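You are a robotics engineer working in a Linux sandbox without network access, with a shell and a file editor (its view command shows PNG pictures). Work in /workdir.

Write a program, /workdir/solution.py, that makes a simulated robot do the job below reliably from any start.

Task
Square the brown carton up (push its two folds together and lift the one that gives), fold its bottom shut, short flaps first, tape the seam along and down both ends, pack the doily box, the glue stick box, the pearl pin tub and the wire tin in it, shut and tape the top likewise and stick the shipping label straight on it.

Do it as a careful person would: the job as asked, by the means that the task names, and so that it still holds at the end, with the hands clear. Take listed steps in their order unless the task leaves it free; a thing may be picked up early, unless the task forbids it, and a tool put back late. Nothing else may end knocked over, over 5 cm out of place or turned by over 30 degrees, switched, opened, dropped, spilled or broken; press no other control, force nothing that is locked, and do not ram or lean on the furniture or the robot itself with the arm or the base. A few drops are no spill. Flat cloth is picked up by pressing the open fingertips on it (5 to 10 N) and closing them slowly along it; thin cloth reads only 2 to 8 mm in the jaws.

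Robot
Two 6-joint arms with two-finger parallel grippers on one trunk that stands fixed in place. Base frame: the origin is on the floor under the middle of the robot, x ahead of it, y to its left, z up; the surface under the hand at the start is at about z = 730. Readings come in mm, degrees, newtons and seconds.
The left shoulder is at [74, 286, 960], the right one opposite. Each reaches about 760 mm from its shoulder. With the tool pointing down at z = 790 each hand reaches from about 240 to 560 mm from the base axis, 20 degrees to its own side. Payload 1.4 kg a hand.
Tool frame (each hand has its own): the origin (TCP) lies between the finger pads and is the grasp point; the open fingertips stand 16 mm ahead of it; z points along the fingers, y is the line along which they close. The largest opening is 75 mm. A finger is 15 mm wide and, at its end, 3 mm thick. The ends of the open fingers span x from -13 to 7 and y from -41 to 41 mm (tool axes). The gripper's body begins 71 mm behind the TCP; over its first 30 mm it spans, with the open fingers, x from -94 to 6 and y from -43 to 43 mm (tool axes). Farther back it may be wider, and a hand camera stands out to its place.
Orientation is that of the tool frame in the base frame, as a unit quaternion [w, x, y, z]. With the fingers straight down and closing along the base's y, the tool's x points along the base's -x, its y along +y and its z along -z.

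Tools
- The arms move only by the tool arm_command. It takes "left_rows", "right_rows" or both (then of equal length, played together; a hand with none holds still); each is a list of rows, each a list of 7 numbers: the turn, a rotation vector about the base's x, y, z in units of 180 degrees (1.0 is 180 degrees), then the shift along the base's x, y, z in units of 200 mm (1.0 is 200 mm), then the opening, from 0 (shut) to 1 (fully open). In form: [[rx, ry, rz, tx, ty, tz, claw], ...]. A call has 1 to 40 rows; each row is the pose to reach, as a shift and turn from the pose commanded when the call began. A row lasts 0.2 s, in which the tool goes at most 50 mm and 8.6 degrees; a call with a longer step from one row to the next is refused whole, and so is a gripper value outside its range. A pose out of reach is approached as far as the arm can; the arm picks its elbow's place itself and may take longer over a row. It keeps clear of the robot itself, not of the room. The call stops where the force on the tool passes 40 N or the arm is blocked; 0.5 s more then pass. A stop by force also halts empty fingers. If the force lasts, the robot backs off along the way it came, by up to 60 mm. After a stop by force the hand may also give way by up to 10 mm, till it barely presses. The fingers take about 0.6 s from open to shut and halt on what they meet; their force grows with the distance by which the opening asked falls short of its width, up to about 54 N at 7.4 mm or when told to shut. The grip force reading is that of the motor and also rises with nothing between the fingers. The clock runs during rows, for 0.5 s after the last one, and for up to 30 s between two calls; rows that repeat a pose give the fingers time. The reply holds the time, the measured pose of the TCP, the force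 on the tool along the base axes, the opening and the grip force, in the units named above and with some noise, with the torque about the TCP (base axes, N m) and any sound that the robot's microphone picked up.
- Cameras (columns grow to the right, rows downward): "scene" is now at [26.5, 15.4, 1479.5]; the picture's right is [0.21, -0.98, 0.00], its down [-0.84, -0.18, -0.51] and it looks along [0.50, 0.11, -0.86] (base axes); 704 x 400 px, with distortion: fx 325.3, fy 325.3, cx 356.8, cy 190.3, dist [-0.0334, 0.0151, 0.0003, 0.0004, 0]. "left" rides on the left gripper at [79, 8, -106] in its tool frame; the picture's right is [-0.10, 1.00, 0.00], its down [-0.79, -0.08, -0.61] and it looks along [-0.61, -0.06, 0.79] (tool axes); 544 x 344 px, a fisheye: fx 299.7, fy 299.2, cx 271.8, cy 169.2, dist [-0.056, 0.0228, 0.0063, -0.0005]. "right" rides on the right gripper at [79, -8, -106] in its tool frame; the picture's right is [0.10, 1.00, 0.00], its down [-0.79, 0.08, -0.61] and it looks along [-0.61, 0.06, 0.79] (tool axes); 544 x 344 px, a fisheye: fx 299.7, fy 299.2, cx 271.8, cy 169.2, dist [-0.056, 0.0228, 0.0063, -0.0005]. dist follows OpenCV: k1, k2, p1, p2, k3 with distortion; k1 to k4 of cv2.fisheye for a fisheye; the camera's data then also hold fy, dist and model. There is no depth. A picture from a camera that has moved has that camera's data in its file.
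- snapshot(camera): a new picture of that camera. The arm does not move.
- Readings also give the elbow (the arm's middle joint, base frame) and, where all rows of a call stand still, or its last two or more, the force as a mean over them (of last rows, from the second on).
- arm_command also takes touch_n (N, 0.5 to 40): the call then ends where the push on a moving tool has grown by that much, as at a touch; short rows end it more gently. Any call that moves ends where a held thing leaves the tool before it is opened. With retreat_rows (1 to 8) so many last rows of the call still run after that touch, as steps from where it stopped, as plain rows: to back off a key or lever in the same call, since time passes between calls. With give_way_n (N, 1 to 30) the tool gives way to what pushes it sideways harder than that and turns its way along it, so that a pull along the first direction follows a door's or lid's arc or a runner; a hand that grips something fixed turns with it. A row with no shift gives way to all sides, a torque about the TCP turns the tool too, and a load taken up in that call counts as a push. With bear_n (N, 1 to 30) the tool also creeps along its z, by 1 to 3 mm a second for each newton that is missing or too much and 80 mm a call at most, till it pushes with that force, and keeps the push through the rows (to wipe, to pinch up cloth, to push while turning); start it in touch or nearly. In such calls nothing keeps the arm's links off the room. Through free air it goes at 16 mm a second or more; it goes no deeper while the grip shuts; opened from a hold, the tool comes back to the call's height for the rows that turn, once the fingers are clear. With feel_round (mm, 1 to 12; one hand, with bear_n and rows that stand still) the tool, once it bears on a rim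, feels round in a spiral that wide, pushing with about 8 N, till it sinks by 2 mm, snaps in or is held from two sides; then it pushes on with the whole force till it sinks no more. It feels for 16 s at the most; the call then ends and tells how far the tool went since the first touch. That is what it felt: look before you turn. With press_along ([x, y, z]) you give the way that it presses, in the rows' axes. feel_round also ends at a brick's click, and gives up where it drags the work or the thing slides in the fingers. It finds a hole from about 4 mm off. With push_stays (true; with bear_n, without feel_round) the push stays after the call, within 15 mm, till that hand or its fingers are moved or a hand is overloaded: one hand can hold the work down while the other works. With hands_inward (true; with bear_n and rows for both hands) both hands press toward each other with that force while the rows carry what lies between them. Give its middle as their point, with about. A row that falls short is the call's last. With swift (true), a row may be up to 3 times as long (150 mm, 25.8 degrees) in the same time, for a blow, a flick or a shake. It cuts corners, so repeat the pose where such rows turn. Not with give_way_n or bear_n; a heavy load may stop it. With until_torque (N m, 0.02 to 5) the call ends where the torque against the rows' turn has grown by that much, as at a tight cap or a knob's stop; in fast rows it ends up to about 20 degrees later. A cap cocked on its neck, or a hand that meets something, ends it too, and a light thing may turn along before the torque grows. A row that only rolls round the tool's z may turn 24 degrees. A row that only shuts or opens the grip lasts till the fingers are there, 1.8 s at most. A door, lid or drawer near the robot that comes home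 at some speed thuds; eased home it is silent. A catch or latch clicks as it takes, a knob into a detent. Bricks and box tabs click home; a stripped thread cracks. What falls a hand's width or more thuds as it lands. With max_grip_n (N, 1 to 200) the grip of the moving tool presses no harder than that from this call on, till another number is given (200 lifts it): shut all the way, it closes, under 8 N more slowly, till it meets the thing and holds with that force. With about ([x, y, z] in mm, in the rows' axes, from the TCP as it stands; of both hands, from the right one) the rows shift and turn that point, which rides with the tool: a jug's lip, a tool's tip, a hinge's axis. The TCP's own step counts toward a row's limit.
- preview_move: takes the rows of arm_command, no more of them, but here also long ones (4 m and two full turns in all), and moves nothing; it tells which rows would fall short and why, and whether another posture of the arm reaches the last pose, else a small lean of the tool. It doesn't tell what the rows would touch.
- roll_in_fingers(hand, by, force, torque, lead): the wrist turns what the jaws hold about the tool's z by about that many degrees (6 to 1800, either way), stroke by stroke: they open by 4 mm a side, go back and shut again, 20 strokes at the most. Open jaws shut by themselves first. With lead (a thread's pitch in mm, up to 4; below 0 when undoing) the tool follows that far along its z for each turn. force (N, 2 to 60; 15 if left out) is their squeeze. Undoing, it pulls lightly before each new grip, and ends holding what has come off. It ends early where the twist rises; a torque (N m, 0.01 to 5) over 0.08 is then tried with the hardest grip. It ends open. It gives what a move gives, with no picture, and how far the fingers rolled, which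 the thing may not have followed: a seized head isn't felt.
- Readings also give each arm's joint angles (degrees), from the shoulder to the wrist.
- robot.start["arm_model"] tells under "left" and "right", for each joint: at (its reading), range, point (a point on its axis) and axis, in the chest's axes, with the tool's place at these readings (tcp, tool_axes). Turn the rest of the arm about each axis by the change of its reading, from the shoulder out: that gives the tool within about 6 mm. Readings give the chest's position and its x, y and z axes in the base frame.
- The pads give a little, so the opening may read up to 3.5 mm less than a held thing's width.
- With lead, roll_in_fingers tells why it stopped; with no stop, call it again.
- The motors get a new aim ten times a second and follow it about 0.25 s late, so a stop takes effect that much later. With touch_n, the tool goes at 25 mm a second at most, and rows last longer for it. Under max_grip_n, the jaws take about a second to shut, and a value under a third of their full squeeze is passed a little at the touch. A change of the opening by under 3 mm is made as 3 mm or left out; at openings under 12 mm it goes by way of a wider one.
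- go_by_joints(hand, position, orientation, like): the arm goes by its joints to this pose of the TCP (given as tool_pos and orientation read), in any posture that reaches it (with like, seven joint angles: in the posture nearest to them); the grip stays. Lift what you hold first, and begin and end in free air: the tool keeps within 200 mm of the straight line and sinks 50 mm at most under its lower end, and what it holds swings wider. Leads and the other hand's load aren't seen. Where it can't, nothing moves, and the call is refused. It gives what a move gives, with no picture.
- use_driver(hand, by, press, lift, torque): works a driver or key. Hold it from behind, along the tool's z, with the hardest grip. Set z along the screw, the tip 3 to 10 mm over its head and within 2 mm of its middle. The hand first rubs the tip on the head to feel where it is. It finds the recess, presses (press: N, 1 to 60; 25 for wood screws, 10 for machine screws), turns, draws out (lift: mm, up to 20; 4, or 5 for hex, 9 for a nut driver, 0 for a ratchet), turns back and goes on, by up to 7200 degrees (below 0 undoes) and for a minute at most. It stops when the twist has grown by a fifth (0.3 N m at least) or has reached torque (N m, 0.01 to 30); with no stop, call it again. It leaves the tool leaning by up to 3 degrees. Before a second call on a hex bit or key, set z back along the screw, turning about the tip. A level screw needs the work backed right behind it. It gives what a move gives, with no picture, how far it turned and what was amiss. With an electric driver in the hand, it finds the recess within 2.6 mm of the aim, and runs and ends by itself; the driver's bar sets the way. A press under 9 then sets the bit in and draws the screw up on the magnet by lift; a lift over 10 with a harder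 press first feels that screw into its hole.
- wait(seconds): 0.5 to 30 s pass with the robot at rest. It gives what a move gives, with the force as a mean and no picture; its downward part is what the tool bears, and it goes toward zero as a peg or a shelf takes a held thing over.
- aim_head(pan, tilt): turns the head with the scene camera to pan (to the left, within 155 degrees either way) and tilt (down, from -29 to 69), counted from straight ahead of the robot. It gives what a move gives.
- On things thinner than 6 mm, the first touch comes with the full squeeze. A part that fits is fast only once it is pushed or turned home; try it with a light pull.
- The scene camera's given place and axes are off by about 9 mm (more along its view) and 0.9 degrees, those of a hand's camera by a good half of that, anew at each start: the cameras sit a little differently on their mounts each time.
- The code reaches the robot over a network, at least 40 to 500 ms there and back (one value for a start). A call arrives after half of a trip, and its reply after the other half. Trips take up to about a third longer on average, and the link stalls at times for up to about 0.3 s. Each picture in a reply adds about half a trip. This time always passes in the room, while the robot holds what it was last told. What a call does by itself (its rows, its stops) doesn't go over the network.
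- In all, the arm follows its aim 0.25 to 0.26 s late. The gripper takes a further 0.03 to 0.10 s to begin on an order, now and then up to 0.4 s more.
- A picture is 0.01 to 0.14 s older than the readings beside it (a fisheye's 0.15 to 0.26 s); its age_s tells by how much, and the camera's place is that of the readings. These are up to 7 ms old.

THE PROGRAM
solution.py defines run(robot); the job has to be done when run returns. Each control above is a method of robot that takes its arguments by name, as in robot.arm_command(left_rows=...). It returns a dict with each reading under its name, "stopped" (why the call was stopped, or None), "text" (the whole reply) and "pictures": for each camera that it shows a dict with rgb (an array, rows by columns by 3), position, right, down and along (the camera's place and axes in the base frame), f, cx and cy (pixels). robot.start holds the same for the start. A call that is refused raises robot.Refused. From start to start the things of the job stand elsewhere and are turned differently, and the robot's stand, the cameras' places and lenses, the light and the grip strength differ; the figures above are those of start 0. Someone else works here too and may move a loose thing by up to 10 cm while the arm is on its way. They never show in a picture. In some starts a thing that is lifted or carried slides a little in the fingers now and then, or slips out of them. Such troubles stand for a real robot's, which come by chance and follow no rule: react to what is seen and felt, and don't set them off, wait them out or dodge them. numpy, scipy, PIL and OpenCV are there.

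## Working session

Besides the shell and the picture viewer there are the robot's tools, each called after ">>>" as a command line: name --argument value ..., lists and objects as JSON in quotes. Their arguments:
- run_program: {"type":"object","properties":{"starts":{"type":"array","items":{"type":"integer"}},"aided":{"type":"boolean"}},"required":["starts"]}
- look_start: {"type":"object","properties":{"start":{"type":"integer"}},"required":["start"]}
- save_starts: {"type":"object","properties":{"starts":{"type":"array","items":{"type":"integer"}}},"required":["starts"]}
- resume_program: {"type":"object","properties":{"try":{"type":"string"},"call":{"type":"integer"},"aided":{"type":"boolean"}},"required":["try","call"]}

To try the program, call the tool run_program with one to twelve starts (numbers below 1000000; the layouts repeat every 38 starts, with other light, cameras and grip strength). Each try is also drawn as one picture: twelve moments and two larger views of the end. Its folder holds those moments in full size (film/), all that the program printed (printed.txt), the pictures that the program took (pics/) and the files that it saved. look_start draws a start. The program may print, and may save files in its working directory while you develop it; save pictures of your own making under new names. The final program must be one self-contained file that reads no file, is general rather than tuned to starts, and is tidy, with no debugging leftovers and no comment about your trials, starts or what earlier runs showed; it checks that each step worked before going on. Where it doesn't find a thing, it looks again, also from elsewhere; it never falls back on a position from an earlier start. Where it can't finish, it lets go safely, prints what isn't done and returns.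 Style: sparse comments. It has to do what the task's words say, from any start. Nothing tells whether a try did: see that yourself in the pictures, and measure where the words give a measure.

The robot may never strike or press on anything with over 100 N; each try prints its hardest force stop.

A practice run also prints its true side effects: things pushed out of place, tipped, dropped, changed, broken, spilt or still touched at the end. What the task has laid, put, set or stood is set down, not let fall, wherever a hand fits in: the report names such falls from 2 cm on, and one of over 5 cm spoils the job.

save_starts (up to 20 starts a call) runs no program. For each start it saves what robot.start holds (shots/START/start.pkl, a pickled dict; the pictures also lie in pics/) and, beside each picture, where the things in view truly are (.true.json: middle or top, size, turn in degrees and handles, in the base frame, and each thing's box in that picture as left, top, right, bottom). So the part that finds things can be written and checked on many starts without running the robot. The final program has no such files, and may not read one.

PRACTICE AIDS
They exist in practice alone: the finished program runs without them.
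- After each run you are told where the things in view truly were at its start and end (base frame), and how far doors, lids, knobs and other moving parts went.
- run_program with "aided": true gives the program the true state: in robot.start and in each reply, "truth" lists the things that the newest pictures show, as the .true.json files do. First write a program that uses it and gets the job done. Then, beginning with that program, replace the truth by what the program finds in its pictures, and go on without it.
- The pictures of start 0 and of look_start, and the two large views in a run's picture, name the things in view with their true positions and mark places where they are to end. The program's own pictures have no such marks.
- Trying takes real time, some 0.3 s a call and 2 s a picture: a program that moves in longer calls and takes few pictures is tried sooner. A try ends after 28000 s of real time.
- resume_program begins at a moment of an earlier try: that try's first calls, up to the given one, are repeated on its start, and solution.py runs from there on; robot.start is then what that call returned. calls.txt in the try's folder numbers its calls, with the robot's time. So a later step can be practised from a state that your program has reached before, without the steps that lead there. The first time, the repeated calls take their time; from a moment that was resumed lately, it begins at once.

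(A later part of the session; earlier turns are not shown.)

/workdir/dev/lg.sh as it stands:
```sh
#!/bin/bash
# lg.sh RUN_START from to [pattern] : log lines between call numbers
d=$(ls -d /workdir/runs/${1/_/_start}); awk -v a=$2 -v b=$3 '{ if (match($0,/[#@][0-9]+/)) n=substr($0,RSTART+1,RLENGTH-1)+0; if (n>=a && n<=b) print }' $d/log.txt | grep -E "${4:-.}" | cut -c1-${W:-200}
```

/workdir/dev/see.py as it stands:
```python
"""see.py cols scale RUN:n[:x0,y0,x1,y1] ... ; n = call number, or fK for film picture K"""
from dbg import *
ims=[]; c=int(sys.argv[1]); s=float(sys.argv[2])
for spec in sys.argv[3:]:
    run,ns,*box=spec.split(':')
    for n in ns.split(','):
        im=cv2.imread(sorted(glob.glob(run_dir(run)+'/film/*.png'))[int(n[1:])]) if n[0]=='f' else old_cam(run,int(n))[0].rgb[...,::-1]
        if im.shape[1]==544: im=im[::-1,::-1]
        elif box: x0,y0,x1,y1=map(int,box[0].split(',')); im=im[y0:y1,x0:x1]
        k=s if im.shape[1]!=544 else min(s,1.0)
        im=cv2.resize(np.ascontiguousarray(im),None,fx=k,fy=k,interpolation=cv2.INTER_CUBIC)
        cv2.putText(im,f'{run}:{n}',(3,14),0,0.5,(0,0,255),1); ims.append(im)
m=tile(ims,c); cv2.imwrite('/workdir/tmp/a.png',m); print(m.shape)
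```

>>> run_program --starts '[6,7,8,9,10,11]' --aided true

```text
start 6: the program ran to its end; ended at 176 s after 100 calls; force stops 0; side effects: none; picture: runs/100_start6/film.png
truly, at the start (base frame, mm): brown carton middle [428.0, -118.0, 732.0], turned -79.0 degrees; doily box middle [341.0, 159.0, 746.0], turned 22.0 degrees; brown carton inside top [389.0, -125.0, 803.0], turned -79.0 degrees; glue stick box middle [407.0, 292.0, 741.0], turned -25.0 degrees; pearl pin tub middle [703.0, -320.0, 747.0], turned -118.0 degrees; wire tin middle [748.0, -397.0, 743.0], turned -61.0 degrees; shipping label middle [580.0, 295.0, 805.0], turned -113.0 degrees; brown carton back bottom flap middle [375.0, -271.0, 741.0], turned to 0.0 degrees (shut 90.0, open 0.0); brown carton back wall middle [455.0, -255.0, 741.0], turned to 178.0 degrees (shut 90.0, open 0.0); brown carton back top flap middle [535.0, -239.0, 741.0], turned to 0.0 degrees (shut 90.0, open 0.0); brown carton front bottom flap middle [348.0, -134.0, 732.0], turned to 0.0 degrees (shut 90.0, open 0.0); brown carton left bottom flap middle [346.0, -103.0, 738.0], turned to 0.0 degrees (shut 90.0, open 0.0); brown carton left wall middle [422.0, -88.0, 738.0], turned to 2.0 degrees (shut 90.0, open 0.0); teal tape gun middle [497.0, -482.0, 759.0], turned 16.0 degrees; brown carton front top flap middle [507.0, -102.0, 732.0], turned to 0.0 degrees (shut 90.0, open 0.0); brown carton left top flap middle [498.0, -73.0, 738.0], turned to 0.0 degrees (shut 90.0, open 0.0)
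truly, at the end (base frame, mm): brown carton middle [363.0, 116.0, 749.0], turned -85.0 degrees; doily box middle [301.0, 237.0, 746.0], turned -14.0 degrees; brown carton inside top [325.0, 100.0, 820.0], turned -85.0 degrees; glue stick box middle [407.0, 292.0, 741.0], turned -25.0 degrees; pearl pin tub middle [703.0, -320.0, 747.0], turned -118.0 degrees; wire tin middle [748.0, -397.0, 743.0], turned -61.0 degrees; shipping label middle [580.0, 295.0, 805.0], turned -113.0 degrees; doily ruffle middle [285.0, 504.0, 769.0], turned 31.0 degrees; doily ruffle middle [202.0, 488.0, 769.0], turned -16.0 degrees; ribbon bow middle [390.0, 524.0, 762.0], turned 101.0 degrees; doily ruffle middle [268.0, 588.0, 769.0], turned -110.0 degrees; doily ruffle middle [186.0, 572.0, 769.0], turned -157.0 degrees; pick board middle [277.0, 546.0, 743.0], turned -79.0 degrees; doily ruffle middle [351.0, 604.0, 769.0], turned -63.0 degrees; brown carton left bottom flap middle [283.0, 143.0, 796.0], turned to 0.0 degrees (shut 90.0, open 0.0); brown carton left wall middle [360.0, 150.0, 796.0], turned to 31.6 degrees (shut 90.0, open 0.0)
truly, parts that move: brown carton back bottom flap turns from 90 (shut) to 0 (open) degrees: 0 at the start, 0 to 0 on the way, 0 at the end; brown carton back wall turns from 90 (shut) to 0 (open) degrees: 178 at the start, 87.8 to 178 on the way, 148.4 at the end; brown carton back top flap turns from 90 (shut) to 0 (open) degrees: 0 at the start, 0 to 0 on the way, 0 at the end; brown carton front bottom flap turns from 90 (shut) to 0 (open) degrees: 0 at the start, 0 to 0.1 on the way, 0.1 at the end; brown carton left bottom flap turns from 90 (shut) to 0 (open) degrees: 0 at the start, 0 to 0 on the way, 0 at the end; brown carton left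 wall turns from 90 (shut) to 0 (open) degrees: 2 at the start, 2 to 92.2 on the way, 31.6 at the end; brown carton front top flap turns from 90 (shut) to 0 (open) degrees: 0 at the start, 0 to 0.1 on the way, 0 at the end; brown carton left top flap turns from 90 (shut) to 0 (open) degrees: 0 at the start, 0 to 0 on the way, 0 at the end
!! #100 Stuck the carton doesn't lie as it should square:114<attempt:14
STUCK in 1 squaring the carton up c[363, 116, 749] y-85 t10 lw=32

start 7: the program ran to its end; ended at 1165 s after 545 calls; force stops 0; side effects: none; picture: runs/100_start7/film.png
truly, at the start (base frame, mm): brown carton middle [306.0, -113.0, 732.0], turned -93.0 degrees; doily box middle [319.0, 128.0, 746.0], turned 50.0 degrees; brown carton inside top [267.0, -111.0, 803.0], turned -93.0 degrees; glue stick box middle [334.0, 320.0, 741.0], turned 7.0 degrees; pearl pin tub middle [527.0, -245.0, 747.0], turned -25.0 degrees; wire tin middle [618.0, -343.0, 743.0], turned -36.0 degrees; shipping label middle [496.0, 265.0, 805.0], turned -85.0 degrees; brown carton left wall middle [308.0, -83.0, 738.0], turned to 2.0 degrees (shut 90.0, open 0.0); brown carton left top flap middle [385.0, -88.0, 738.0], turned to 0.0 degrees (shut 90.0, open 0.0); brown carton left bottom flap middle [231.0, -78.0, 738.0], turned to 0.0 degrees (shut 90.0, open 0.0); brown carton front top flap middle [388.0, -118.0, 732.0], turned to 0.0 degrees (shut 90.0, open 0.0); brown carton front bottom flap middle [225.0, -108.0, 732.0], turned to 0.0 degrees (shut 90.0, open 0.0); teal tape gun middle [436.0, -485.0, 759.0], turned 21.0 degrees; brown carton right bottom flap middle [219.0, -278.0, 734.0], turned to -0.0 degrees (shut 90.0, open 0.0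); brown carton right wall middle [296.0, -283.0, 734.0], turned to 2.0 degrees (shut 90.0, open 0.0); brown carton back bottom flap middle [217.0, -248.0, 741.0], turned to 0.0 degrees (shut 90.0, open 0.0)
truly, at the end (base frame, mm): brown carton middle [478.0, -18.0, 777.0], turned -52.0 degrees; shipping label middle [410.0, -83.0, 826.0], turned -141.0 degrees; doily ruffle middle [214.0, 504.0, 769.0], turned 31.0 degrees; ribbon bow middle [320.0, 524.0, 762.0], turned 101.0 degrees; doily ruffle middle [132.0, 488.0, 769.0], turned -16.0 degrees; doily ruffle middle [280.0, 604.0, 769.0], turned -63.0 degrees; doily ruffle middle [198.0, 588.0, 769.0], turned -110.0 degrees; pick board middle [206.0, 546.0, 743.0], turned -79.0 degrees; teal tape gun middle [438.0, -490.0, 759.0], turned 19.0 degrees; label feeder middle [522.0, 267.0, 767.0], turned -85.0 degrees; brown carton back wall middle [369.0, -112.0, 777.0], turned to 92.6 degrees (shut 90.0, open 0.0); brown carton back top flap middle [397.0, -90.0, 823.0], turned to 90.2 degrees (shut 90.0, open 0.0); brown carton right top flap middle [464.0, -118.0, 818.0], turned to 91.2 degrees (shut 90.0, open 0.0); brown carton right wall middle [487.0, -145.0, 777.0], turned to 87.4 degrees (shut 90.0, open 0.0)
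truly, parts that move: brown carton left wall turns from 90 (shut) to 0 (open) degrees: 2 at the start, 2 to 135 on the way, 87.4 at the end; brown carton left top flap turns from 90 (shut) to 0 (open) degrees: 0 at the start, -6.2 to 96.3 on the way, 89.9 at the end; brown carton left bottom flap turns from 90 (shut) to 0 (open) degrees: 0 at the start, -5.6 to 97.4 on the way, 89.7 at the end; brown carton front top flap turns from 90 (shut) to 0 (open) degrees: 0 at the start, -4.2 to 90.4 on the way, 90.2 at the end; brown carton front bottom flap turns from 90 (shut) to 0 (open) degrees: 0 at the start, -0.1 to 90.4 on the way, 90 at the end; brown carton right bottom flap turns from 90 (shut) to 0 (open) degrees: -0 at the start, -0 to 158.1 on the way, 89.7 at the end; brown carton right wall turns from 90 (shut) to 0 (open) degrees: 2 at the start, 2 to 90.5 on the way, 87.4 at the end; brown carton back bottom flap turns from 90 (shut) to 0 (open) degrees: 0 at the start, -1.3 to 90.3 on the way, 90 at the end
  #51 calibrate:135<get_ready:99  R [ 254.1 -289.5  943.6] F[ 0.9 -0.6  1.2] o75.0   {'right hand out of reach, approached as far as the arm can': "row 7 (row 7: the arm would meet the robot's body; short by 11.0 mm and 3.0 degrees)"}
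!! #51 Upset out of reach calibrate:135<get_ready:99
!! #68 Upset the doily box has moved confirm:121<take:42
@241 taped [1.0, 1.0, 1.0] 0.3s
  #358 shut:207<shut_flaps:141 {'max_grip_n': 200} R [ 492.5 -122.4  809.2] F[-0.8 -0.3  1.6] o18.6  stopped in row 5 (right hand): the held thing left the tool; the commanded pose is now the measured one 
  #383 shut:249<shut_flaps:141  L [403.3  10.5 849.8] F[-0.9  0.9  1.4] o0.0 R [337.4 -54.2 836.3] F[ 0.2 -1.1  2.8] o71.8  stopped in row 3 (right hand): the held thing left the tool; the commanded pose is now the measured one 
@440 taped [0.96, 0.44, 1.0] 0.3s
!! #440 Upset the tape doesn't run along the whole seam and down both ends tape_seam:169<attempt:14
@501 taped [0.99, 1.0, 1.0] 0.3s
@545 label_seen [0.78, 1.0] 0.1s
== done call 545 t1164 c[478, -18, 777] y-52 t90 bbf=90 btf=90 fbf=90 ftf=90 lbf=90 ltf=90 lw=87 rbf=90 rtf=91 | doily -28,-7,23 y8 t3 | glue -28,53,18 y8 t0 | pearl 3,2,54 y-24 t3 | wire -51,-4,53 y83 t3 | shipping 6,-22,96 y-89 t0

start 8: the program ran to its end; ended at 600 s after 339 calls; force stops 0; side effects: none; picture: runs/100_start8/film.png
truly, at the start (base frame, mm): brown carton middle [356.0, -30.0, 732.0], turned -43.0 degrees; doily box middle [326.0, 211.0, 746.0], turned 2.0 degrees; brown carton inside top [329.0, -58.0, 803.0], turned -43.0 degrees; glue stick box middle [340.0, 405.0, 741.0], turned -35.0 degrees; pearl pin tub middle [587.0, -252.0, 747.0], turned -64.0 degrees; wire tin middle [712.0, -293.0, 743.0], turned 35.0 degrees; shipping label middle [474.0, 318.0, 805.0], turned -86.0 degrees; brown carton left top flap middle [387.0, 47.0, 738.0], turned to 0.0 degrees (shut 90.0, open 0.0); teal tape gun middle [430.0, -409.0, 759.0], turned 22.0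 degrees; brown carton left wall middle [334.0, -9.0, 738.0], turned to 2.0 degrees (shut 90.0, open 0.0); brown carton front top flap middle [412.0, 30.0, 732.0], turned to 0.0 degrees (shut 90.0, open 0.0); brown carton left bottom flap middle [281.0, -65.0, 738.0], turned to 0.0 degrees (shut 90.0, open 0.0); brown carton front bottom flap middle [300.0, -89.0, 732.0], turned to 0.0 degrees (shut 90.0, open 0.0); label feeder middle [500.0, 320.0, 767.0], turned -86.0 degrees; brown carton back bottom flap middle [402.0, -185.0, 741.0], turned to 0.0 degrees (shut 90.0, open 0.0); brown carton right bottom flap middle [427.0, -203.0, 734.0], turned to -0.0 degrees (shut 90.0, open 0.0)
truly, at the end (base frame, mm): brown carton middle [407.0, 42.0, 777.0], turned -46.0 degrees; doily box middle [321.0, 287.0, 746.0], turned -3.0 degrees; brown carton inside top [355.0, -7.0, 738.0], turned -46.0 degrees; glue stick box middle [337.0, 405.0, 741.0], turned -36.0 degrees; pearl pin tub middle [489.0, -260.0, 747.0], turned -64.0 degrees; wire tin middle [394.0, -291.0, 743.0], turned 35.0 degrees; shipping label middle [474.0, 318.0, 805.0], turned -86.0 degrees; doily ruffle middle [214.0, 574.0, 769.0], turned 31.0 degrees; ribbon bow middle [320.0, 595.0, 762.0], turned 101.0 degrees; doily ruffle middle [132.0, 558.0, 769.0], turned -16.0 degrees; teal tape gun middle [453.0, -425.0, 759.0], turned 63.0 degrees; label feeder middle [500.0, 320.0, 767.0], turned -86.0 degrees; doily ruffle middle [198.0, 659.0, 769.0], turned -110.0 degrees; pick board middle [206.0, 617.0, 743.0], turned -79.0 degrees; doily ruffle middle [280.0, 675.0, 769.0], turned -63.0 degrees; brown carton left top flap middle [287.0, 65.0, 855.0], turned to -1.0 degrees (shut 90.0, open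 0.0)
truly, parts that move: brown carton left top flap turns from 90 (shut) to 0 (open) degrees: 0 at the start, -1 to 0 on the way, -1 at the end; brown carton left wall turns from 90 (shut) to 0 (open) degrees: 2 at the start, 2 to 135 on the way, 87.3 at the end; brown carton front top flap turns from 90 (shut) to 0 (open) degrees: 0 at the start, -2.3 to 1.6 on the way, 0.2 at the end; brown carton left bottom flap turns from 90 (shut) to 0 (open) degrees: 0 at the start, -5.4 to 95.7 on the way, 89.8 at the end; brown carton front bottom flap turns from 90 (shut) to 0 (open) degrees: 0 at the start, -0.3 to 90.5 on the way, 90.2 at the end; brown carton back bottom flap turns from 90 (shut) to 0 (open) degrees: 0 at the start, -1.4 to 90.4 on the way, 90.1 at the end; brown carton right bottom flap turns from 90 (shut) to 0 (open) degrees: -0 at the start, -0 to 161.7 on the way, 89.9 at the end; brown carton back top flap turns from 90 (shut) to 0 (open) degrees: 0 at the start, -2 to 4.1 on the way, 0.7 at the end
  #145 shut:249<shut_flaps:141  L [375.8  16.8 925.7] F[-1.9  0.5  2.3] o0.0 R [318.4 -53.8 890. ] F[1.1 1.3 2.7] o71.8  stopped in row 3 (right hand): the held thing left the tool; the commanded pose is now the measured one 
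@245 taped [1.0, 1.0, 1.0] 0.3s
  #277 stow:147<pack:211  L [325.1 416.4 972.7] F[ 0.7  0.3 -0.7] o39.3   {'left hand out of reach, approached as far as the arm can': 'row 8 (row 8: joint 6 at its end (1 is at the shoulder); short by 15.0 mm and 6.0 degrees)'}
!! #277 Upset out of reach stow:147<pack:211
  #295 stow:147<pack:211  L [327.9 417.8 974. ] F[0.6 1.5 0.1] o39.3   {'left hand out of reach, approached as far as the arm can': 'row 8 (row 8: joint 6 at its end (1 is at the shoulder); short by 8.0 mm and 3.0 degrees)'}
!! #295 Upset out of reach stow:147<pack:211
  #313 stow:147<pack:211  L [325.3 413.7 972.5] F[ 0.   1.1 -1.1] o39.3   {'left hand out of reach, approached as far as the arm can': 'row 8 (row 8: joint 6 at its end (1 is at the shoulder); short by 6.0 mm and 2.0 degrees)'}
!! #313 Upset out of reach stow:147<pack:211
  #331 stow:147<pack:211  L [320.  416.5 972.9] F[0.9 1.  0.1] o39.3   {'left hand out of reach, approached as far as the arm can': 'row 8 (row 8: joint 6 at its end (1 is at the shoulder); short by 4.0 mm and 1.0 degrees)'}
!! #331 Upset out of reach stow:147<pack:211
!! #339 Stuck out of reach attempt:18
STUCK in 7 packing the glue stick box c[407, 42, 777] y-46 t90 bbf=90 fbf=90 lbf=90 lw=87 rbf=90

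start 9: the program ran to its end; ended at 361 s after 215 calls; force stops 0; side effects: kit tape gun is still touched; picture: runs/100_start9/film.png
truly, at the start (base frame, mm): brown carton middle [330.0, -93.0, 732.0], turned -61.0 degrees; doily box middle [431.0, 116.0, 746.0], turned -151.0 degrees; brown carton inside top [296.0, -113.0, 803.0], turned -61.0 degrees; glue stick box middle [339.0, 202.0, 741.0], turned 131.0 degrees; pearl pin tub middle [576.0, -238.0, 747.0], turned -53.0 degrees; wire tin middle [581.0, -337.0, 743.0], turned -138.0 degrees; shipping label middle [546.0, 307.0, 805.0], turned -126.0 degrees; doily ruffle middle [214.0, 504.0, 769.0], turned 31.0 degrees; ribbon bow middle [320.0, 524.0, 762.0], turned 101.0 degrees; doily ruffle middle [132.0, 488.0, 769.0], turned -16.0 degrees; doily ruffle middle [280.0, 604.0, 769.0], turned -63.0 degrees; doily ruffle middle [198.0, 588.0, 769.0], turned -110.0 degrees; pick board middle [206.0, 546.0, 743.0], turned -79.0 degrees; doily ruffle middle [115.0, 572.0, 769.0], turned -157.0 degrees; teal tape gun middle [436.0, -485.0, 759.0], turned 21.0 degrees; brown carton right bottom flap middle [345.0, -280.0, 734.0], turned to -0.0 degrees (shut 90.0, open 0.0)
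truly, at the end (base frame, mm): brown carton middle [362.0, -101.0, 846.0], turned -45.0 degrees; doily box middle [445.0, 255.0, 746.0], turned 114.0 degrees; glue stick box middle [335.0, 237.0, 741.0], turned 168.0 degrees; pearl pin tub middle [576.0, -238.0, 747.0], turned -53.0 degrees; wire tin middle [581.0, -337.0, 743.0], turned -138.0 degrees; shipping label middle [546.0, 307.0, 805.0], turned -126.0 degrees; teal tape gun middle [476.0, -505.0, 892.0], turned 58.0 degrees; doily ruffle middle [214.0, 504.0, 769.0], turned 31.0 degrees; ribbon bow middle [320.0, 524.0, 762.0], turned 101.0 degrees; doily ruffle middle [132.0, 488.0, 769.0], turned -16.0 degrees; doily ruffle middle [198.0, 588.0, 769.0], turned -110.0 degrees; doily ruffle middle [280.0, 604.0, 769.0], turned -63.0 degrees; pick board middle [206.0, 546.0, 743.0], turned -79.0 degrees; label feeder middle [567.0, 292.0, 767.0], turned -126.0 degrees; brown carton left wall middle [344.0, 20.0, 846.0], turned to 87.3 degrees (shut 90.0, open 0.0); brown carton left bottom flap middle [368.0, -7.0, 889.0], turned to 88.7 degrees (shut 90.0, open 0.0)
truly, parts that move: brown carton right bottom flap turns from 90 (shut) to 0 (open) degrees: -0 at the start, -0 to 162.8 on the way, 91.3 at the end; brown carton left top flap turns from 90 (shut) to 0 (open) degrees: 0 at the start, 0 to 0 on the way, 0 at the end; brown carton left wall turns from 90 (shut) to 0 (open) degrees: 2 at the start, 2 to 135 on the way, 87.3 at the end; brown carton front top flap turns from 90 (shut) to 0 (open) degrees: 0 at the start, -4.1 to 0.9 on the way, 0 at the end; brown carton left bottom flap turns from 90 (shut) to 0 (open) degrees: 0 at the start, -6 to 94.8 on the way, 88.7 at the end; brown carton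 front bottom flap turns from 90 (shut) to 0 (open) degrees: 0 at the start, 0 to 90.5 on the way, 52.5 at the end; brown carton back top flap turns from 90 (shut) to 0 (open) degrees: 0 at the start, 0 to 4.3 on the way, 0.6 at the end; brown carton back bottom flap turns from 90 (shut) to 0 (open) degrees: 0 at the start, -1.5 to 90.4 on the way, 50.1 at the end
  #51 calibrate:135<get_ready:99  R [ 253.4 -289.2  942.5] F[0.9 0.3 0.3] o75.0   {'right hand out of reach, approached as far as the arm can': "row 7 (row 7: the arm would meet the robot's body; short by 11.0 mm and 3.0 degrees)"}
!! #51 Upset out of reach calibrate:135<get_ready:99
!! #182 Upset the hand met something over the gun's handle take_gun:64<tape_seam:163
!! #191 Upset the hand met something over the gun's handle take_gun:64<tape_seam:163
!! #200 Upset the hand met something over the gun's handle take_gun:64<tape_seam:163
  #212 tape:120<tape_seam:164  R [ 468.5 -562.6  874.7] F[ 1.7 -2.7 -3.9] o21.8   {'right hand out of reach, approached as far as the arm can': 'row 2 (row 2: joint 4 at its end (1 is at the shoulder); short by 21.0 mm and 0.0 degrees)'}
!! #212 Upset out of reach tape:120<tape_seam:164
  #213 withdraw:32<attempt:17  R [ 468.  -559.9  883.8] F[ 1.8 -1.7 -4.6] o21.8   {'right hand out of reach, approached as far as the arm can': 'row 1 (row 1: joint 4 at its end (1 is at the shoulder); short by 30.0 mm and 2.0 degrees)'}
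!! #213 Upset out of reach withdraw:32<attempt:17
  #214 withdraw:32<attempt:17  R [ 468.5 -557.4  892.4] F[-2.7  2.  -4.8] o21.8   {'right hand out of reach, approached as far as the arm can': 'row 1 (row 1: joint 4 at its end (1 is at the shoulder); short by 30.0 mm and 2.0 degrees)'}
!! #214 Upset out of reach withdraw:32<attempt:17
  #215 withdraw:32<attempt:17  R [ 468.1 -553.5  901.1] F[-1.5  1.4 -4.9] o21.8   {'right hand out of reach, approached as far as the arm can': 'row 1 (row 1: joint 4 at its end (1 is at the shoulder); short by 32.0 mm and 3.0 degrees)'}
!! #215 Upset out of reach withdraw:32<attempt:17
!! #215 Stuck out of reach attempt:18
STUCK in 5 taping the bottom c[362, -101, 846] y-45 t90 bbf=50 fbf=52 lbf=89 lw=87 rbf=91

start 10: the program ran to its end; ended at 1006 s after 543 calls; force stops 3, the hardest at 48 N; side effects: none; picture: runs/100_start10/film.png
truly, at the start (base frame, mm): brown carton middle [352.0, -16.0, 732.0], turned -63.0 degrees; doily box middle [326.0, 185.0, 746.0], turned 142.0 degrees; brown carton inside top [317.0, -34.0, 803.0], turned -63.0 degrees; glue stick box middle [262.0, 298.0, 741.0], turned -101.0 degrees; pearl pin tub middle [581.0, -236.0, 747.0], turned 35.0 degrees; wire tin middle [682.0, -313.0, 743.0], turned -10.0 degrees; shipping label middle [494.0, 233.0, 805.0], turned -94.0 degrees; brown carton left wall middle [339.0, 10.0, 738.0], turned to 2.0 degrees (shut 90.0, open 0.0); brown carton left top flap middle [408.0, 46.0, 738.0], turned to 0.0 degrees (shut 90.0, open 0.0); brown carton left bottom flap middle [270.0, -25.0, 738.0], turned to 0.0 degrees (shut 90.0, open 0.0); brown carton front top flap middle [425.0, 21.0, 732.0], turned to 0.0 degrees (shut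 90.0, open 0.0); brown carton front bottom flap middle [280.0, -54.0, 732.0], turned to 0.0 degrees (shut 90.0, open 0.0); label feeder middle [520.0, 232.0, 767.0], turned -94.0 degrees; teal tape gun middle [485.0, -448.0, 759.0], turned 21.0 degrees; brown carton right bottom flap middle [361.0, -203.0, 734.0], turned to -0.0 degrees (shut 90.0, open 0.0); brown carton back bottom flap middle [344.0, -178.0, 741.0], turned to 0.0 degrees (shut 90.0, open 0.0)
truly, at the end (base frame, mm): shipping label middle [407.0, -73.0, 825.0], turned -142.0 degrees; doily ruffle middle [249.0, 539.0, 769.0], turned 31.0 degrees; doily ruffle middle [167.0, 523.0, 769.0], turned -16.0 degrees; ribbon bow middle [355.0, 559.0, 762.0], turned 101.0 degrees; doily ruffle middle [233.0, 623.0, 769.0], turned -110.0 degrees; pick board middle [241.0, 581.0, 743.0], turned -79.0 degrees; doily ruffle middle [316.0, 639.0, 769.0], turned -63.0 degrees; doily ruffle middle [151.0, 607.0, 769.0], turned -157.0 degrees; teal tape gun middle [480.0, -450.0, 759.0], turned 22.0 degrees; label feeder middle [520.0, 232.0, 767.0], turned -94.0 degrees; brown carton back wall middle [365.0, -102.0, 777.0], turned to 92.7 degrees (shut 90.0, open 0.0); brown carton back top flap middle [393.0, -81.0, 823.0], turned to 90.1 degrees (shut 90.0, open 0.0); brown carton right top flap middle [459.0, -111.0, 819.0], turned to 89.8 degrees (shut 90.0, open 0.0); brown carton right wall middle [481.0, -138.0, 777.0], turned to 87.3 degrees (shut 90.0, open 0.0)
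truly, parts that move: brown carton left wall turns from 90 (shut) to 0 (open) degrees: 2 at the start, 2 to 135 on the way, 87.3 at the end; brown carton left top flap turns from 90 (shut) to 0 (open) degrees: 0 at the start, -4.9 to 92 on the way, 89.8 at the end; brown carton left bottom flap turns from 90 (shut) to 0 (open) degrees: 0 at the start, -5.3 to 91.1 on the way, 89.7 at the end; brown carton front top flap turns from 90 (shut) to 0 (open) degrees: 0 at the start, -4.4 to 90.3 on the way, 90.1 at the end; brown carton front bottom flap turns from 90 (shut) to 0 (open) degrees: 0 at the start, 0 to 90.4 on the way, 90 at the end; brown carton right bottom flap turns from 90 (shut) to 0 (open) degrees: -0 at the start, -0 to 158.8 on the way, 89.7 at the end; brown carton back bottom flap turns from 90 (shut) to 0 (open) degrees: 0 at the start, -1.3 to 90.3 on the way, 90 at the end; brown carton back top flap turns from 90 (shut) to 0 (open) degrees: 0 at the start, -1.8 to 90.3 on the way, 90.1 at the end
  #91 square_up:118<square:123  L [358.4  98.8 760.5] F[ 1.1 -0.6 -0.1] o0.0 R [ 404.1 -278.3  749.9] F[-2.6 -0.6  1.1] o10.1  stopped in row 8 (right hand): the force on the tool passed its limit at 40 N (the readings are from after the stop); the commanded pose is now the measured one {'stops so far': '1, the hardest at 40 N'}
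!! #91 Upset stopped in row 8 (right hand): the force on the tool passed its limit at 40 N (the readings are from after the square_up:118<square:123
  #101 square_up:118<square:123  L [351.8 109.8 740.9] F[-2.   0.4  1.5] o0.0 R [ 404.7 -260.9  750. ] F[ 0.4 -0.4  0. ] o9.9  stopped in row 8 (left hand): the force on the tool passed its limit at 40 N (the readings are from after the stop); the commanded pose is now the measured one {'stops so far': '2, the hardest at 40 N'}
!! #101 Upset stopped in row 8 (left hand): the force on the tool passed its limit at 40 N (the readings are from after the  square_up:118<square:123
  #120 square_up:118<square:123  L [343.2 115.7 741.1] F[-0.1  0.9  0.8] o0.0 R [ 400.7 -255.5  751.1] F[-2.3  0.3  0.4] o10.4  stopped in row 9 (left hand): the force on the tool passed its limit at 48 N (the readings are from after the stop); the commanded pose is now the measured one {'stops so far': '3, the hardest at 48 N'}
!! #120 Upset stopped in row 9 (left hand): the force on the tool passed its limit at 48 N (the readings are from after the  square_up:118<square:123
@290 taped [1.0, 1.0, 1.0] 0.2s
@499 taped [1.0, 1.0, 1.0] 0.3s
@543 label_seen [2.66, 0.99] 0.1s
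== done call 543 t1006 c[485, -3, 777] y-45 t90 bbf=90 btf=90 fbf=90 ftf=90 lbf=90 ltf=90 lw=87 rbf=90 rtf=90 | doily -37,-15,23 y3 t0 | glue -25,43,18 y4 t3 | pearl -3,-9,56 y-62 t0 | wire -59,-11,52 y-39 t0 | shipping -9,-33,95 y83 t0

start 11: the program ran to its end; ended at 385 s after 240 calls; force stops 0; side effects: none; picture: runs/100_start11/film.png
truly, at the start (base frame, mm): brown carton middle [304.0, 9.0, 732.0], turned -79.0 degrees; doily box middle [423.0, 225.0, 746.0], turned -44.0 degrees; brown carton inside top [265.0, 1.0, 803.0], turned -79.0 degrees; glue stick box middle [331.0, 340.0, 741.0], turned 8.0 degrees; pearl pin tub middle [543.0, -206.0, 747.0], turned 149.0 degrees; wire tin middle [677.0, -305.0, 743.0], turned -165.0 degrees; shipping label middle [479.0, 343.0, 805.0], turned -90.0 degrees; doily ruffle middle [214.0, 574.0, 769.0], turned 31.0 degrees; doily ruffle middle [132.0, 558.0, 769.0], turned -16.0 degrees; ribbon bow middle [320.0, 595.0, 762.0], turned 101.0 degrees; doily ruffle middle [198.0, 659.0, 769.0], turned -110.0 degrees; teal tape gun middle [436.0, -415.0, 759.0], turned 21.0 degrees; doily ruffle middle [280.0, 675.0, 769.0], turned -63.0 degrees; pick board middle [206.0, 617.0, 743.0], turned -79.0 degrees; doily ruffle middle [115.0, 643.0, 769.0], turned -157.0 degrees; brown carton right bottom flap middle [260.0, -173.0, 734.0], turned to -0.0 degrees (shut 90.0, open 0.0)
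truly, at the end (base frame, mm): brown carton middle [363.0, -104.0, 846.0], turned -44.0 degrees; doily box middle [294.0, 239.0, 746.0], turned -13.0 degrees; brown carton inside top [413.0, -53.0, 886.0], turned -44.0 degrees; glue stick box middle [324.0, 344.0, 741.0], turned 9.0 degrees; pearl pin tub middle [333.0, -302.0, 747.0], turned -148.0 degrees; wire tin middle [677.0, -305.0, 743.0], turned -165.0 degrees; shipping label middle [479.0, 343.0, 805.0], turned -90.0 degrees; doily ruffle middle [214.0, 574.0, 769.0], turned 31.0 degrees; ribbon bow middle [320.0, 595.0, 762.0], turned 101.0 degrees; doily ruffle middle [132.0, 558.0, 769.0], turned -16.0 degrees; teal tape gun middle [436.0, -415.0, 759.0], turned 21.0 degrees; doily ruffle middle [198.0, 659.0, 769.0], turned -110.0 degrees; pick board middle [206.0, 617.0, 743.0], turned -79.0 degrees; label feeder middle [505.0, 343.0, 767.0], turned -90.0 degrees; doily ruffle middle [280.0, 675.0, 769.0], turned -63.0 degrees; brown carton front bottom flap middle [382.0, -84.0, 914.0], turned to 52.6 degrees (shut 90.0, open 0.0)
truly, parts that move: brown carton right bottom flap turns from 90 (shut) to 0 (open) degrees: -0 at the start, -0 to 163.3 on the way, 91.2 at the end; brown carton left top flap turns from 90 (shut) to 0 (open) degrees: 0 at the start, 0 to 0 on the way, 0 at the end; brown carton left wall turns from 90 (shut) to 0 (open) degrees: 2 at the start, 2 to 135 on the way, 87.2 at the end; brown carton front top flap turns from 90 (shut) to 0 (open) degrees: 0 at the start, -4.5 to 1.2 on the way, -0.3 at the end; brown carton left bottom flap turns from 90 (shut) to 0 (open) degrees: 0 at the start, -6 to 97.3 on the way, 88.7 at the end; brown carton front bottom flap turns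 from 90 (shut) to 0 (open) degrees: 0 at the start, -0.1 to 90.5 on the way, 52.6 at the end; brown carton back top flap turns from 90 (shut) to 0 (open) degrees: 0 at the start, -1.3 to 4.7 on the way, -1.3 at the end; brown carton back wall turns from 90 (shut) to 0 (open) degrees: 178 at the start, 45 to 178 on the way, 92.8 at the end
  #159 shut:249<shut_flaps:141  L [378.9  18.9 911.2] F[-0.8 -0.2  1.5] o0.0 R [328.6 -63.5 880.9] F[1.2 0.9 1.7] o71.7  stopped in row 3 (right hand): the held thing left the tool; the commanded pose is now the measured one 
  #174 set_down:107<relocate:126  L [303.  338.1 776.2] F[ 2.6 -0.6 -1.6] o39.4   {'left hand out of reach, approached as far as the arm can': "row 3 (row 3: the arm would meet the robot's body; short by 6.0 mm and 1.0 degrees)"}
!! #174 Upset out of reach set_down:107<relocate:126
  #193 set_down:107<relocate:126  L [293.4 350.  773.3] F[ 0.3 -0.2  0.8] o39.2   {'left hand out of reach, approached as far as the arm can': "row 4 (row 4: the arm would meet the robot's body; short by 5.0 mm and 0.0 degrees)"}
!! #193 Upset out of reach set_down:107<relocate:126
  #212 set_down:107<relocate:126  L [294.3 349.1 774.1] F[ 6.3  1.4 11. ] o39.2   {'left hand out of reach, approached as far as the arm can': "row 4 (row 4: the arm would meet the robot's body; short by 8.0 mm and 0.0 degrees)"}
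!! #212 Upset out of reach set_down:107<relocate:126
  #232 set_down:107<relocate:126  L [298.9 346.9 775.3] F[1.  0.1 1.8] o39.4   {'left hand out of reach, approached as far as the arm can': "row 3 (row 3: the arm would meet the robot's body; short by 4.0 mm and 0.0 degrees)"}
!! #232 Upset out of reach set_down:107<relocate:126
!! #240 Stuck out of reach attempt:18
STUCK in 4 getting the tape gun ready c[363, -104, 846] y-44 t90 bbf=50 fbf=53 lbf=89 lw=87 rbf=91
```

```bash
cd /workdir/dev; W=230 ./lg.sh 100_6 55 100 | grep -v "view:36"; python3 see.py 3 0.72 100_6:f6,f7,f8,f9,f10,f11
```

```text
  #55 calibrate:136<get_ready:99 {'seconds': 0.5} L [ 278.7  412.  1000.8] F[ 0.5  0.  -0.1] o74.9 R [ 451.1 -117.2  862.8] F[-1.7 -0.9  0.1] o74.9   
  #57 calibrate:135<get_ready:99  R [ 382.1 -308.9  942.1] F[-3.4 -0.5 -0.9] o74.9   
  #58 calibrate:136<get_ready:99 {'seconds': 0.5} L [ 278.7  411.9 1000.8] F[ 0.  -0.1 -0.8] o74.9 R [ 381.9 -309.6  942.4] F[ 1.1  0.8 -0.1] o74.9   
  #60 calibrate:137<get_ready:99  R [ 270.6 -440.1 1002.3] F[-1.6  1.3 -1.6] o74.9   
@61 locate flat carton worth 0.98 [ 426.2 -135.3  -78.2] err [ -1.8 -17.3] 0.8 0.1s
@61 solve 0.86 [  2.4  19.   -0.   -6.7  -0.9   4.6   0.   -0.7  -0.7   4.7  -1.9  -7.9   0.2   0.1   0.4   5.    2.1  -8.   -0.2   0.2   0.1   0.2   0.1  -0.5   3.    2.8  -5.2   9.1  -7.5  -0.2  -0.4  -0.4  -0.3
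   0.3  -0.2  -0.3  -3.2  -0.    0.7 -10.2  -1.4   2.8  -0.1  -0.5  -0.2] 7.0s
@62 locate flat carton worth 0.97 [ 429.4 -117.9  -77.5] err [1.4 0.1] 1.5 0.1s
@62 locate tape gun worth 0.85 [ 500.7 -480.    16.5] err [3.7 2. ] 0.5 0.4s
@62 locate shipping label worth 0.98 [ 580.4  298.4 -113. ] err [0.4 3.4] 0.0 0.2s
@62 locate doily box worth 0.98 [ 341.9  161.7 -158.5] err [0.9 2.7] -0.5 0.0s
@62 locate glue stick box worth 0.90 [406.5 295.8 153.5] err [-0.5  3.8] -1.5 0.1s
@62 locate pearl pin tub worth 0.89 [ 706.2 -317.6    0. ] err [3.2 2.4] 0.0 0.0s
@62 locate wire tin worth 0.86 [ 752.1 -394.5    0. ] err [4.1 2.5] 0.0 0.0s
== 1 squaring the carton up call 62 t85 | c[428, -118, 732] y-79 t0 lw=2
@63 carton [ 428.6 -116.1] -78.3 skew 2.0 [] agree 0.86 err [0.6 1.9] 0.7 0.0 | c[428, -118, 732] y-79 t0 lw=2 0.1s
@63 squaring_place (array([380., -20., 730.]), -88.0) 0.1s
@64 locate doily box worth 0.98 [ 341.7  161.8 -156.2] err [0.7 2.8] 1.8 0.0s
@64 locate glue stick box worth 0.90 [406.3 295.8 155.8] err [-0.7  3.8] 0.8 0.0s
@64 locate pearl pin tub worth 0.88 [ 705.6 -317.5    0. ] err [2.6 2.5] 0.0 0.0s
@64 locate wire tin worth 0.85 [ 752.1 -394.7    0. ] err [4.1 2.3] 0.0 0.0s
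@65 locate doily box worth 0.98 [ 341.9  161.6 -157. ] err [0.9 2.6] 1.0 0.0s
  #66 take:41<relocate:124  L [366.5 165.7 811. ] F[-0.6 -0.5  1.1] o74.9   
@68 confirm doily box  err [-1.2  3. ] 0.4
  #69 take:46<relocate:124 {'touch_n': 12} L [361.7 165.5 763.8] F[-0.1  0.   1.1] o74.9   
  #70 take:50<relocate:124 {'max_grip_n': 7} L [361.4 165.4 762.9] F[-0.3  0.6 -0.7] o53.0   
  #71 take:51<relocate:124 {'max_grip_n': 18} L [361.5 165.4 762.8] F[-0.3 -0.4  0.2] o53.0   
  #72 take:57<relocate:124  L [361.9 165.2 786.3] F[ 0.9 -0.1 -0.7] o53.0   
@72 spot (array([300., 240., 730.]), -14.030628436631924, 25) 0.1s
  #73 set_down:107<relocate:126  L [320.  227.4 775.2] F[-0.1 -0.4 -0.3] o53.0   
  #74 set_down:108<relocate:126 {'touch_n': 6} L [319.8 227.2 760.5] F[ 2.1 -0.6  0.2] o53.0  stopped in row 5 (left hand): touch [line] 
  #75 set_down:109<relocate:126 {'max_grip_n': 200} L [319.9 227.6 760.4] F[ 0.2 -0.4  0.7] o74.9   
  #76 set_down:112<relocate:126  L [321.5 225.9 878.1] F[ 3.5 -0.3 -0.8] o74.9   
  #77 home:74<relocate:127  L [ 283.9  410.1 1003.5] F[-1.3 -0.8 -2. ] o74.9   
  #78 slide_flat:93<square:126  L [426.7 -77.9 789.2] F[ 0.2 -0.6  0.7] o0.0 R [ 474.  -293.6  781.5] F[-3.5  1.2  0.6] o0.0   
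@79 expect [ 0.  -0.4  0. ] c[428, -118, 732] y-79 t0 lw=2
  #80 touch_down:51<slide_flat:95 {'touch_n': 6} L [425.1 -78.6 765.2] F[ 2.1 -0.2  0. ] o0.0  stopped in row 9 (left hand): touch [line] 
  #81 touch_down:51<slide_flat:95 {'touch_n': 6} R [ 474.4 -293.9  760. ] F[-2.4  0.6  0.5] o0.0  stopped in row 9 (right hand): touch [line] 
  #82 slide_flat:102<square:126  L [383.4  15.7 761.3] F[ 3.6 -3.8  5.4] o0.0 R [ 389.6 -205.1  758.6] F[1.3 0.6 0.3] o0.0   
  #83 slide_flat:103<square:126  L [382.1  13.1 789. ] F[-0.5 -0.5 -0.9] o0.0 R [ 389.6 -203.6  791.3] F[ 0.5  0.  -1.2] o0.0   
  #84 home:74<square:128  L [ 284.7  408.1 1004.8] F[ 0.2 -0.4 -0.6] o0.0 R [ 270.3 -434.1  999.9] F[ 1.4 -2.1  1.2] o0.0   
@85 carton [382.8 -32.2] -85.2 skew 2.0 [] agree 0.87 err [-0.2  1.8] 0.8 0.0 | c[383, -34, 732] y-86 t0 lw=2 0.1s
@85 squaring_place (array([380., -20., 730.]), -88.0) 0.1s
@86 locate doily box worth 0.97 [301.2 239.6 166.2] err [0.2 2.6] 0.2 0.0s
@86 locate glue stick box worth 0.89 [407.1 295.7 155.4] err [0.1 3.7] 0.4 0.1s
@86 locate pearl pin tub worth 0.88 [ 705.  -317.5    0. ] err [2.  2.5] 0.0 0.0s
@86 locate wire tin worth 0.86 [ 751.7 -394.6    0. ] err [3.7 2.4] 0.0 0.0s
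  #87 square_up:115<square:123  L [368.8  98.6 777.4] F[-2.2  0.   1.1] o0.0 R [ 403.9 -303.7  774.6] F[ 0.7 -0.6 -1.1] o9.8   
@88 expect [ 0.2  0.  -0.2] c[383, -34, 732] y-86 t0 lw=2
  #89 touch_down:51<square_up:117 {'touch_n': 6} L [365.8  98.  754.1] F[ 1.7  0.6 -0.1] o0.0  stopped in row 9 (left hand): touch [line] 
  #90 touch_down:51<square_up:117 {'touch_n': 6} R [ 404.  -303.2  750.7] F[ 1.8 -0.9  1. ] o9.8  stopped in row 9 (right hand): touch [line] 
  #91 square_up:118<square:123  L [367.2  74.3 755.1] F[-1.3 13.1  4.9] o0.0 R [ 401.6 -276.9  752.7] F[  2.  -11.    1.6] o9.0   
  #92 arc:125<square_up:129  L [365.9  74.  755.1] F[-1.2 10.7  3.7] o0.0 R [ 400.  -245.   838.1] F[ 2.2 -9.7  4.9] o9.0   
  #93 arc:125<square_up:132  L [365.5  75.1 754.3] F[2.7 8.  8.3] o0.0 R [ 391.4 -142.3  885.4] F[ 3.1 -2.5 -0.2] o9.4   
  #94 square_up:135<square:123  L [353.  244.4 949.2] F[-0.1  0.1 -1.1] o0.0   
  #95 square_up:136<square:123  R [383.5 -50.9 843.4] F[ 0.9 -0.6  1.5] o9.8   
  #96 square_up:137<square:123 {'seconds': 1} L [353.3 244.5 949.4] F[0.9 0.1 0. ] o0.0 R [383.4 -50.9 843.4] F[-0.4 -0.9  0.7] o9.8   
  #97 square_up:138<square:123  R [ 391.9 -168.3  886.5] F[1.4 0.7 0.2] o9.8   
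  #98 square_up:139<square:123  R [ 395.4 -197.   945.4] F[ 2.   0.3 -1. ] o9.8   
  #99 home:74<square:128  L [ 282.8  407.7 1005.2] F[1.5 0.5 0.8] o0.0 R [ 270.7 -431.7 1000. ] F[0.7 0.2 0.8] o9.8   
@100 carton [360.2  56. ] 7.3 skew 100.2 [] agree 0.05 err [29.4  4.2] -87.7 -48.2 | c[363, 116, 749] y-85 t10 lw=32 0.1s
@100 carton [  621.9 -1064.5] -115.2 skew 86.0 [] agree 0.00 err [  291.1 -1116.4] -30.2 -62.4 | c[363, 116, 749] y-85 t10 lw=32 0.2s
@100 carton [332.7  75.4] -49.7 skew 71.6 [] agree -0.21 err [ 1.9 23.5] 35.3 -76.8 | c[363, 116, 749] y-85 t10 lw=32 0.1s
!! #100 Stuck the carton doesn't lie as it should square:114<attempt:14
STUCK in 1 squaring the carton up c[363, 116, 749] y-85 t10 lw=32
(576, 1383, 3)
```

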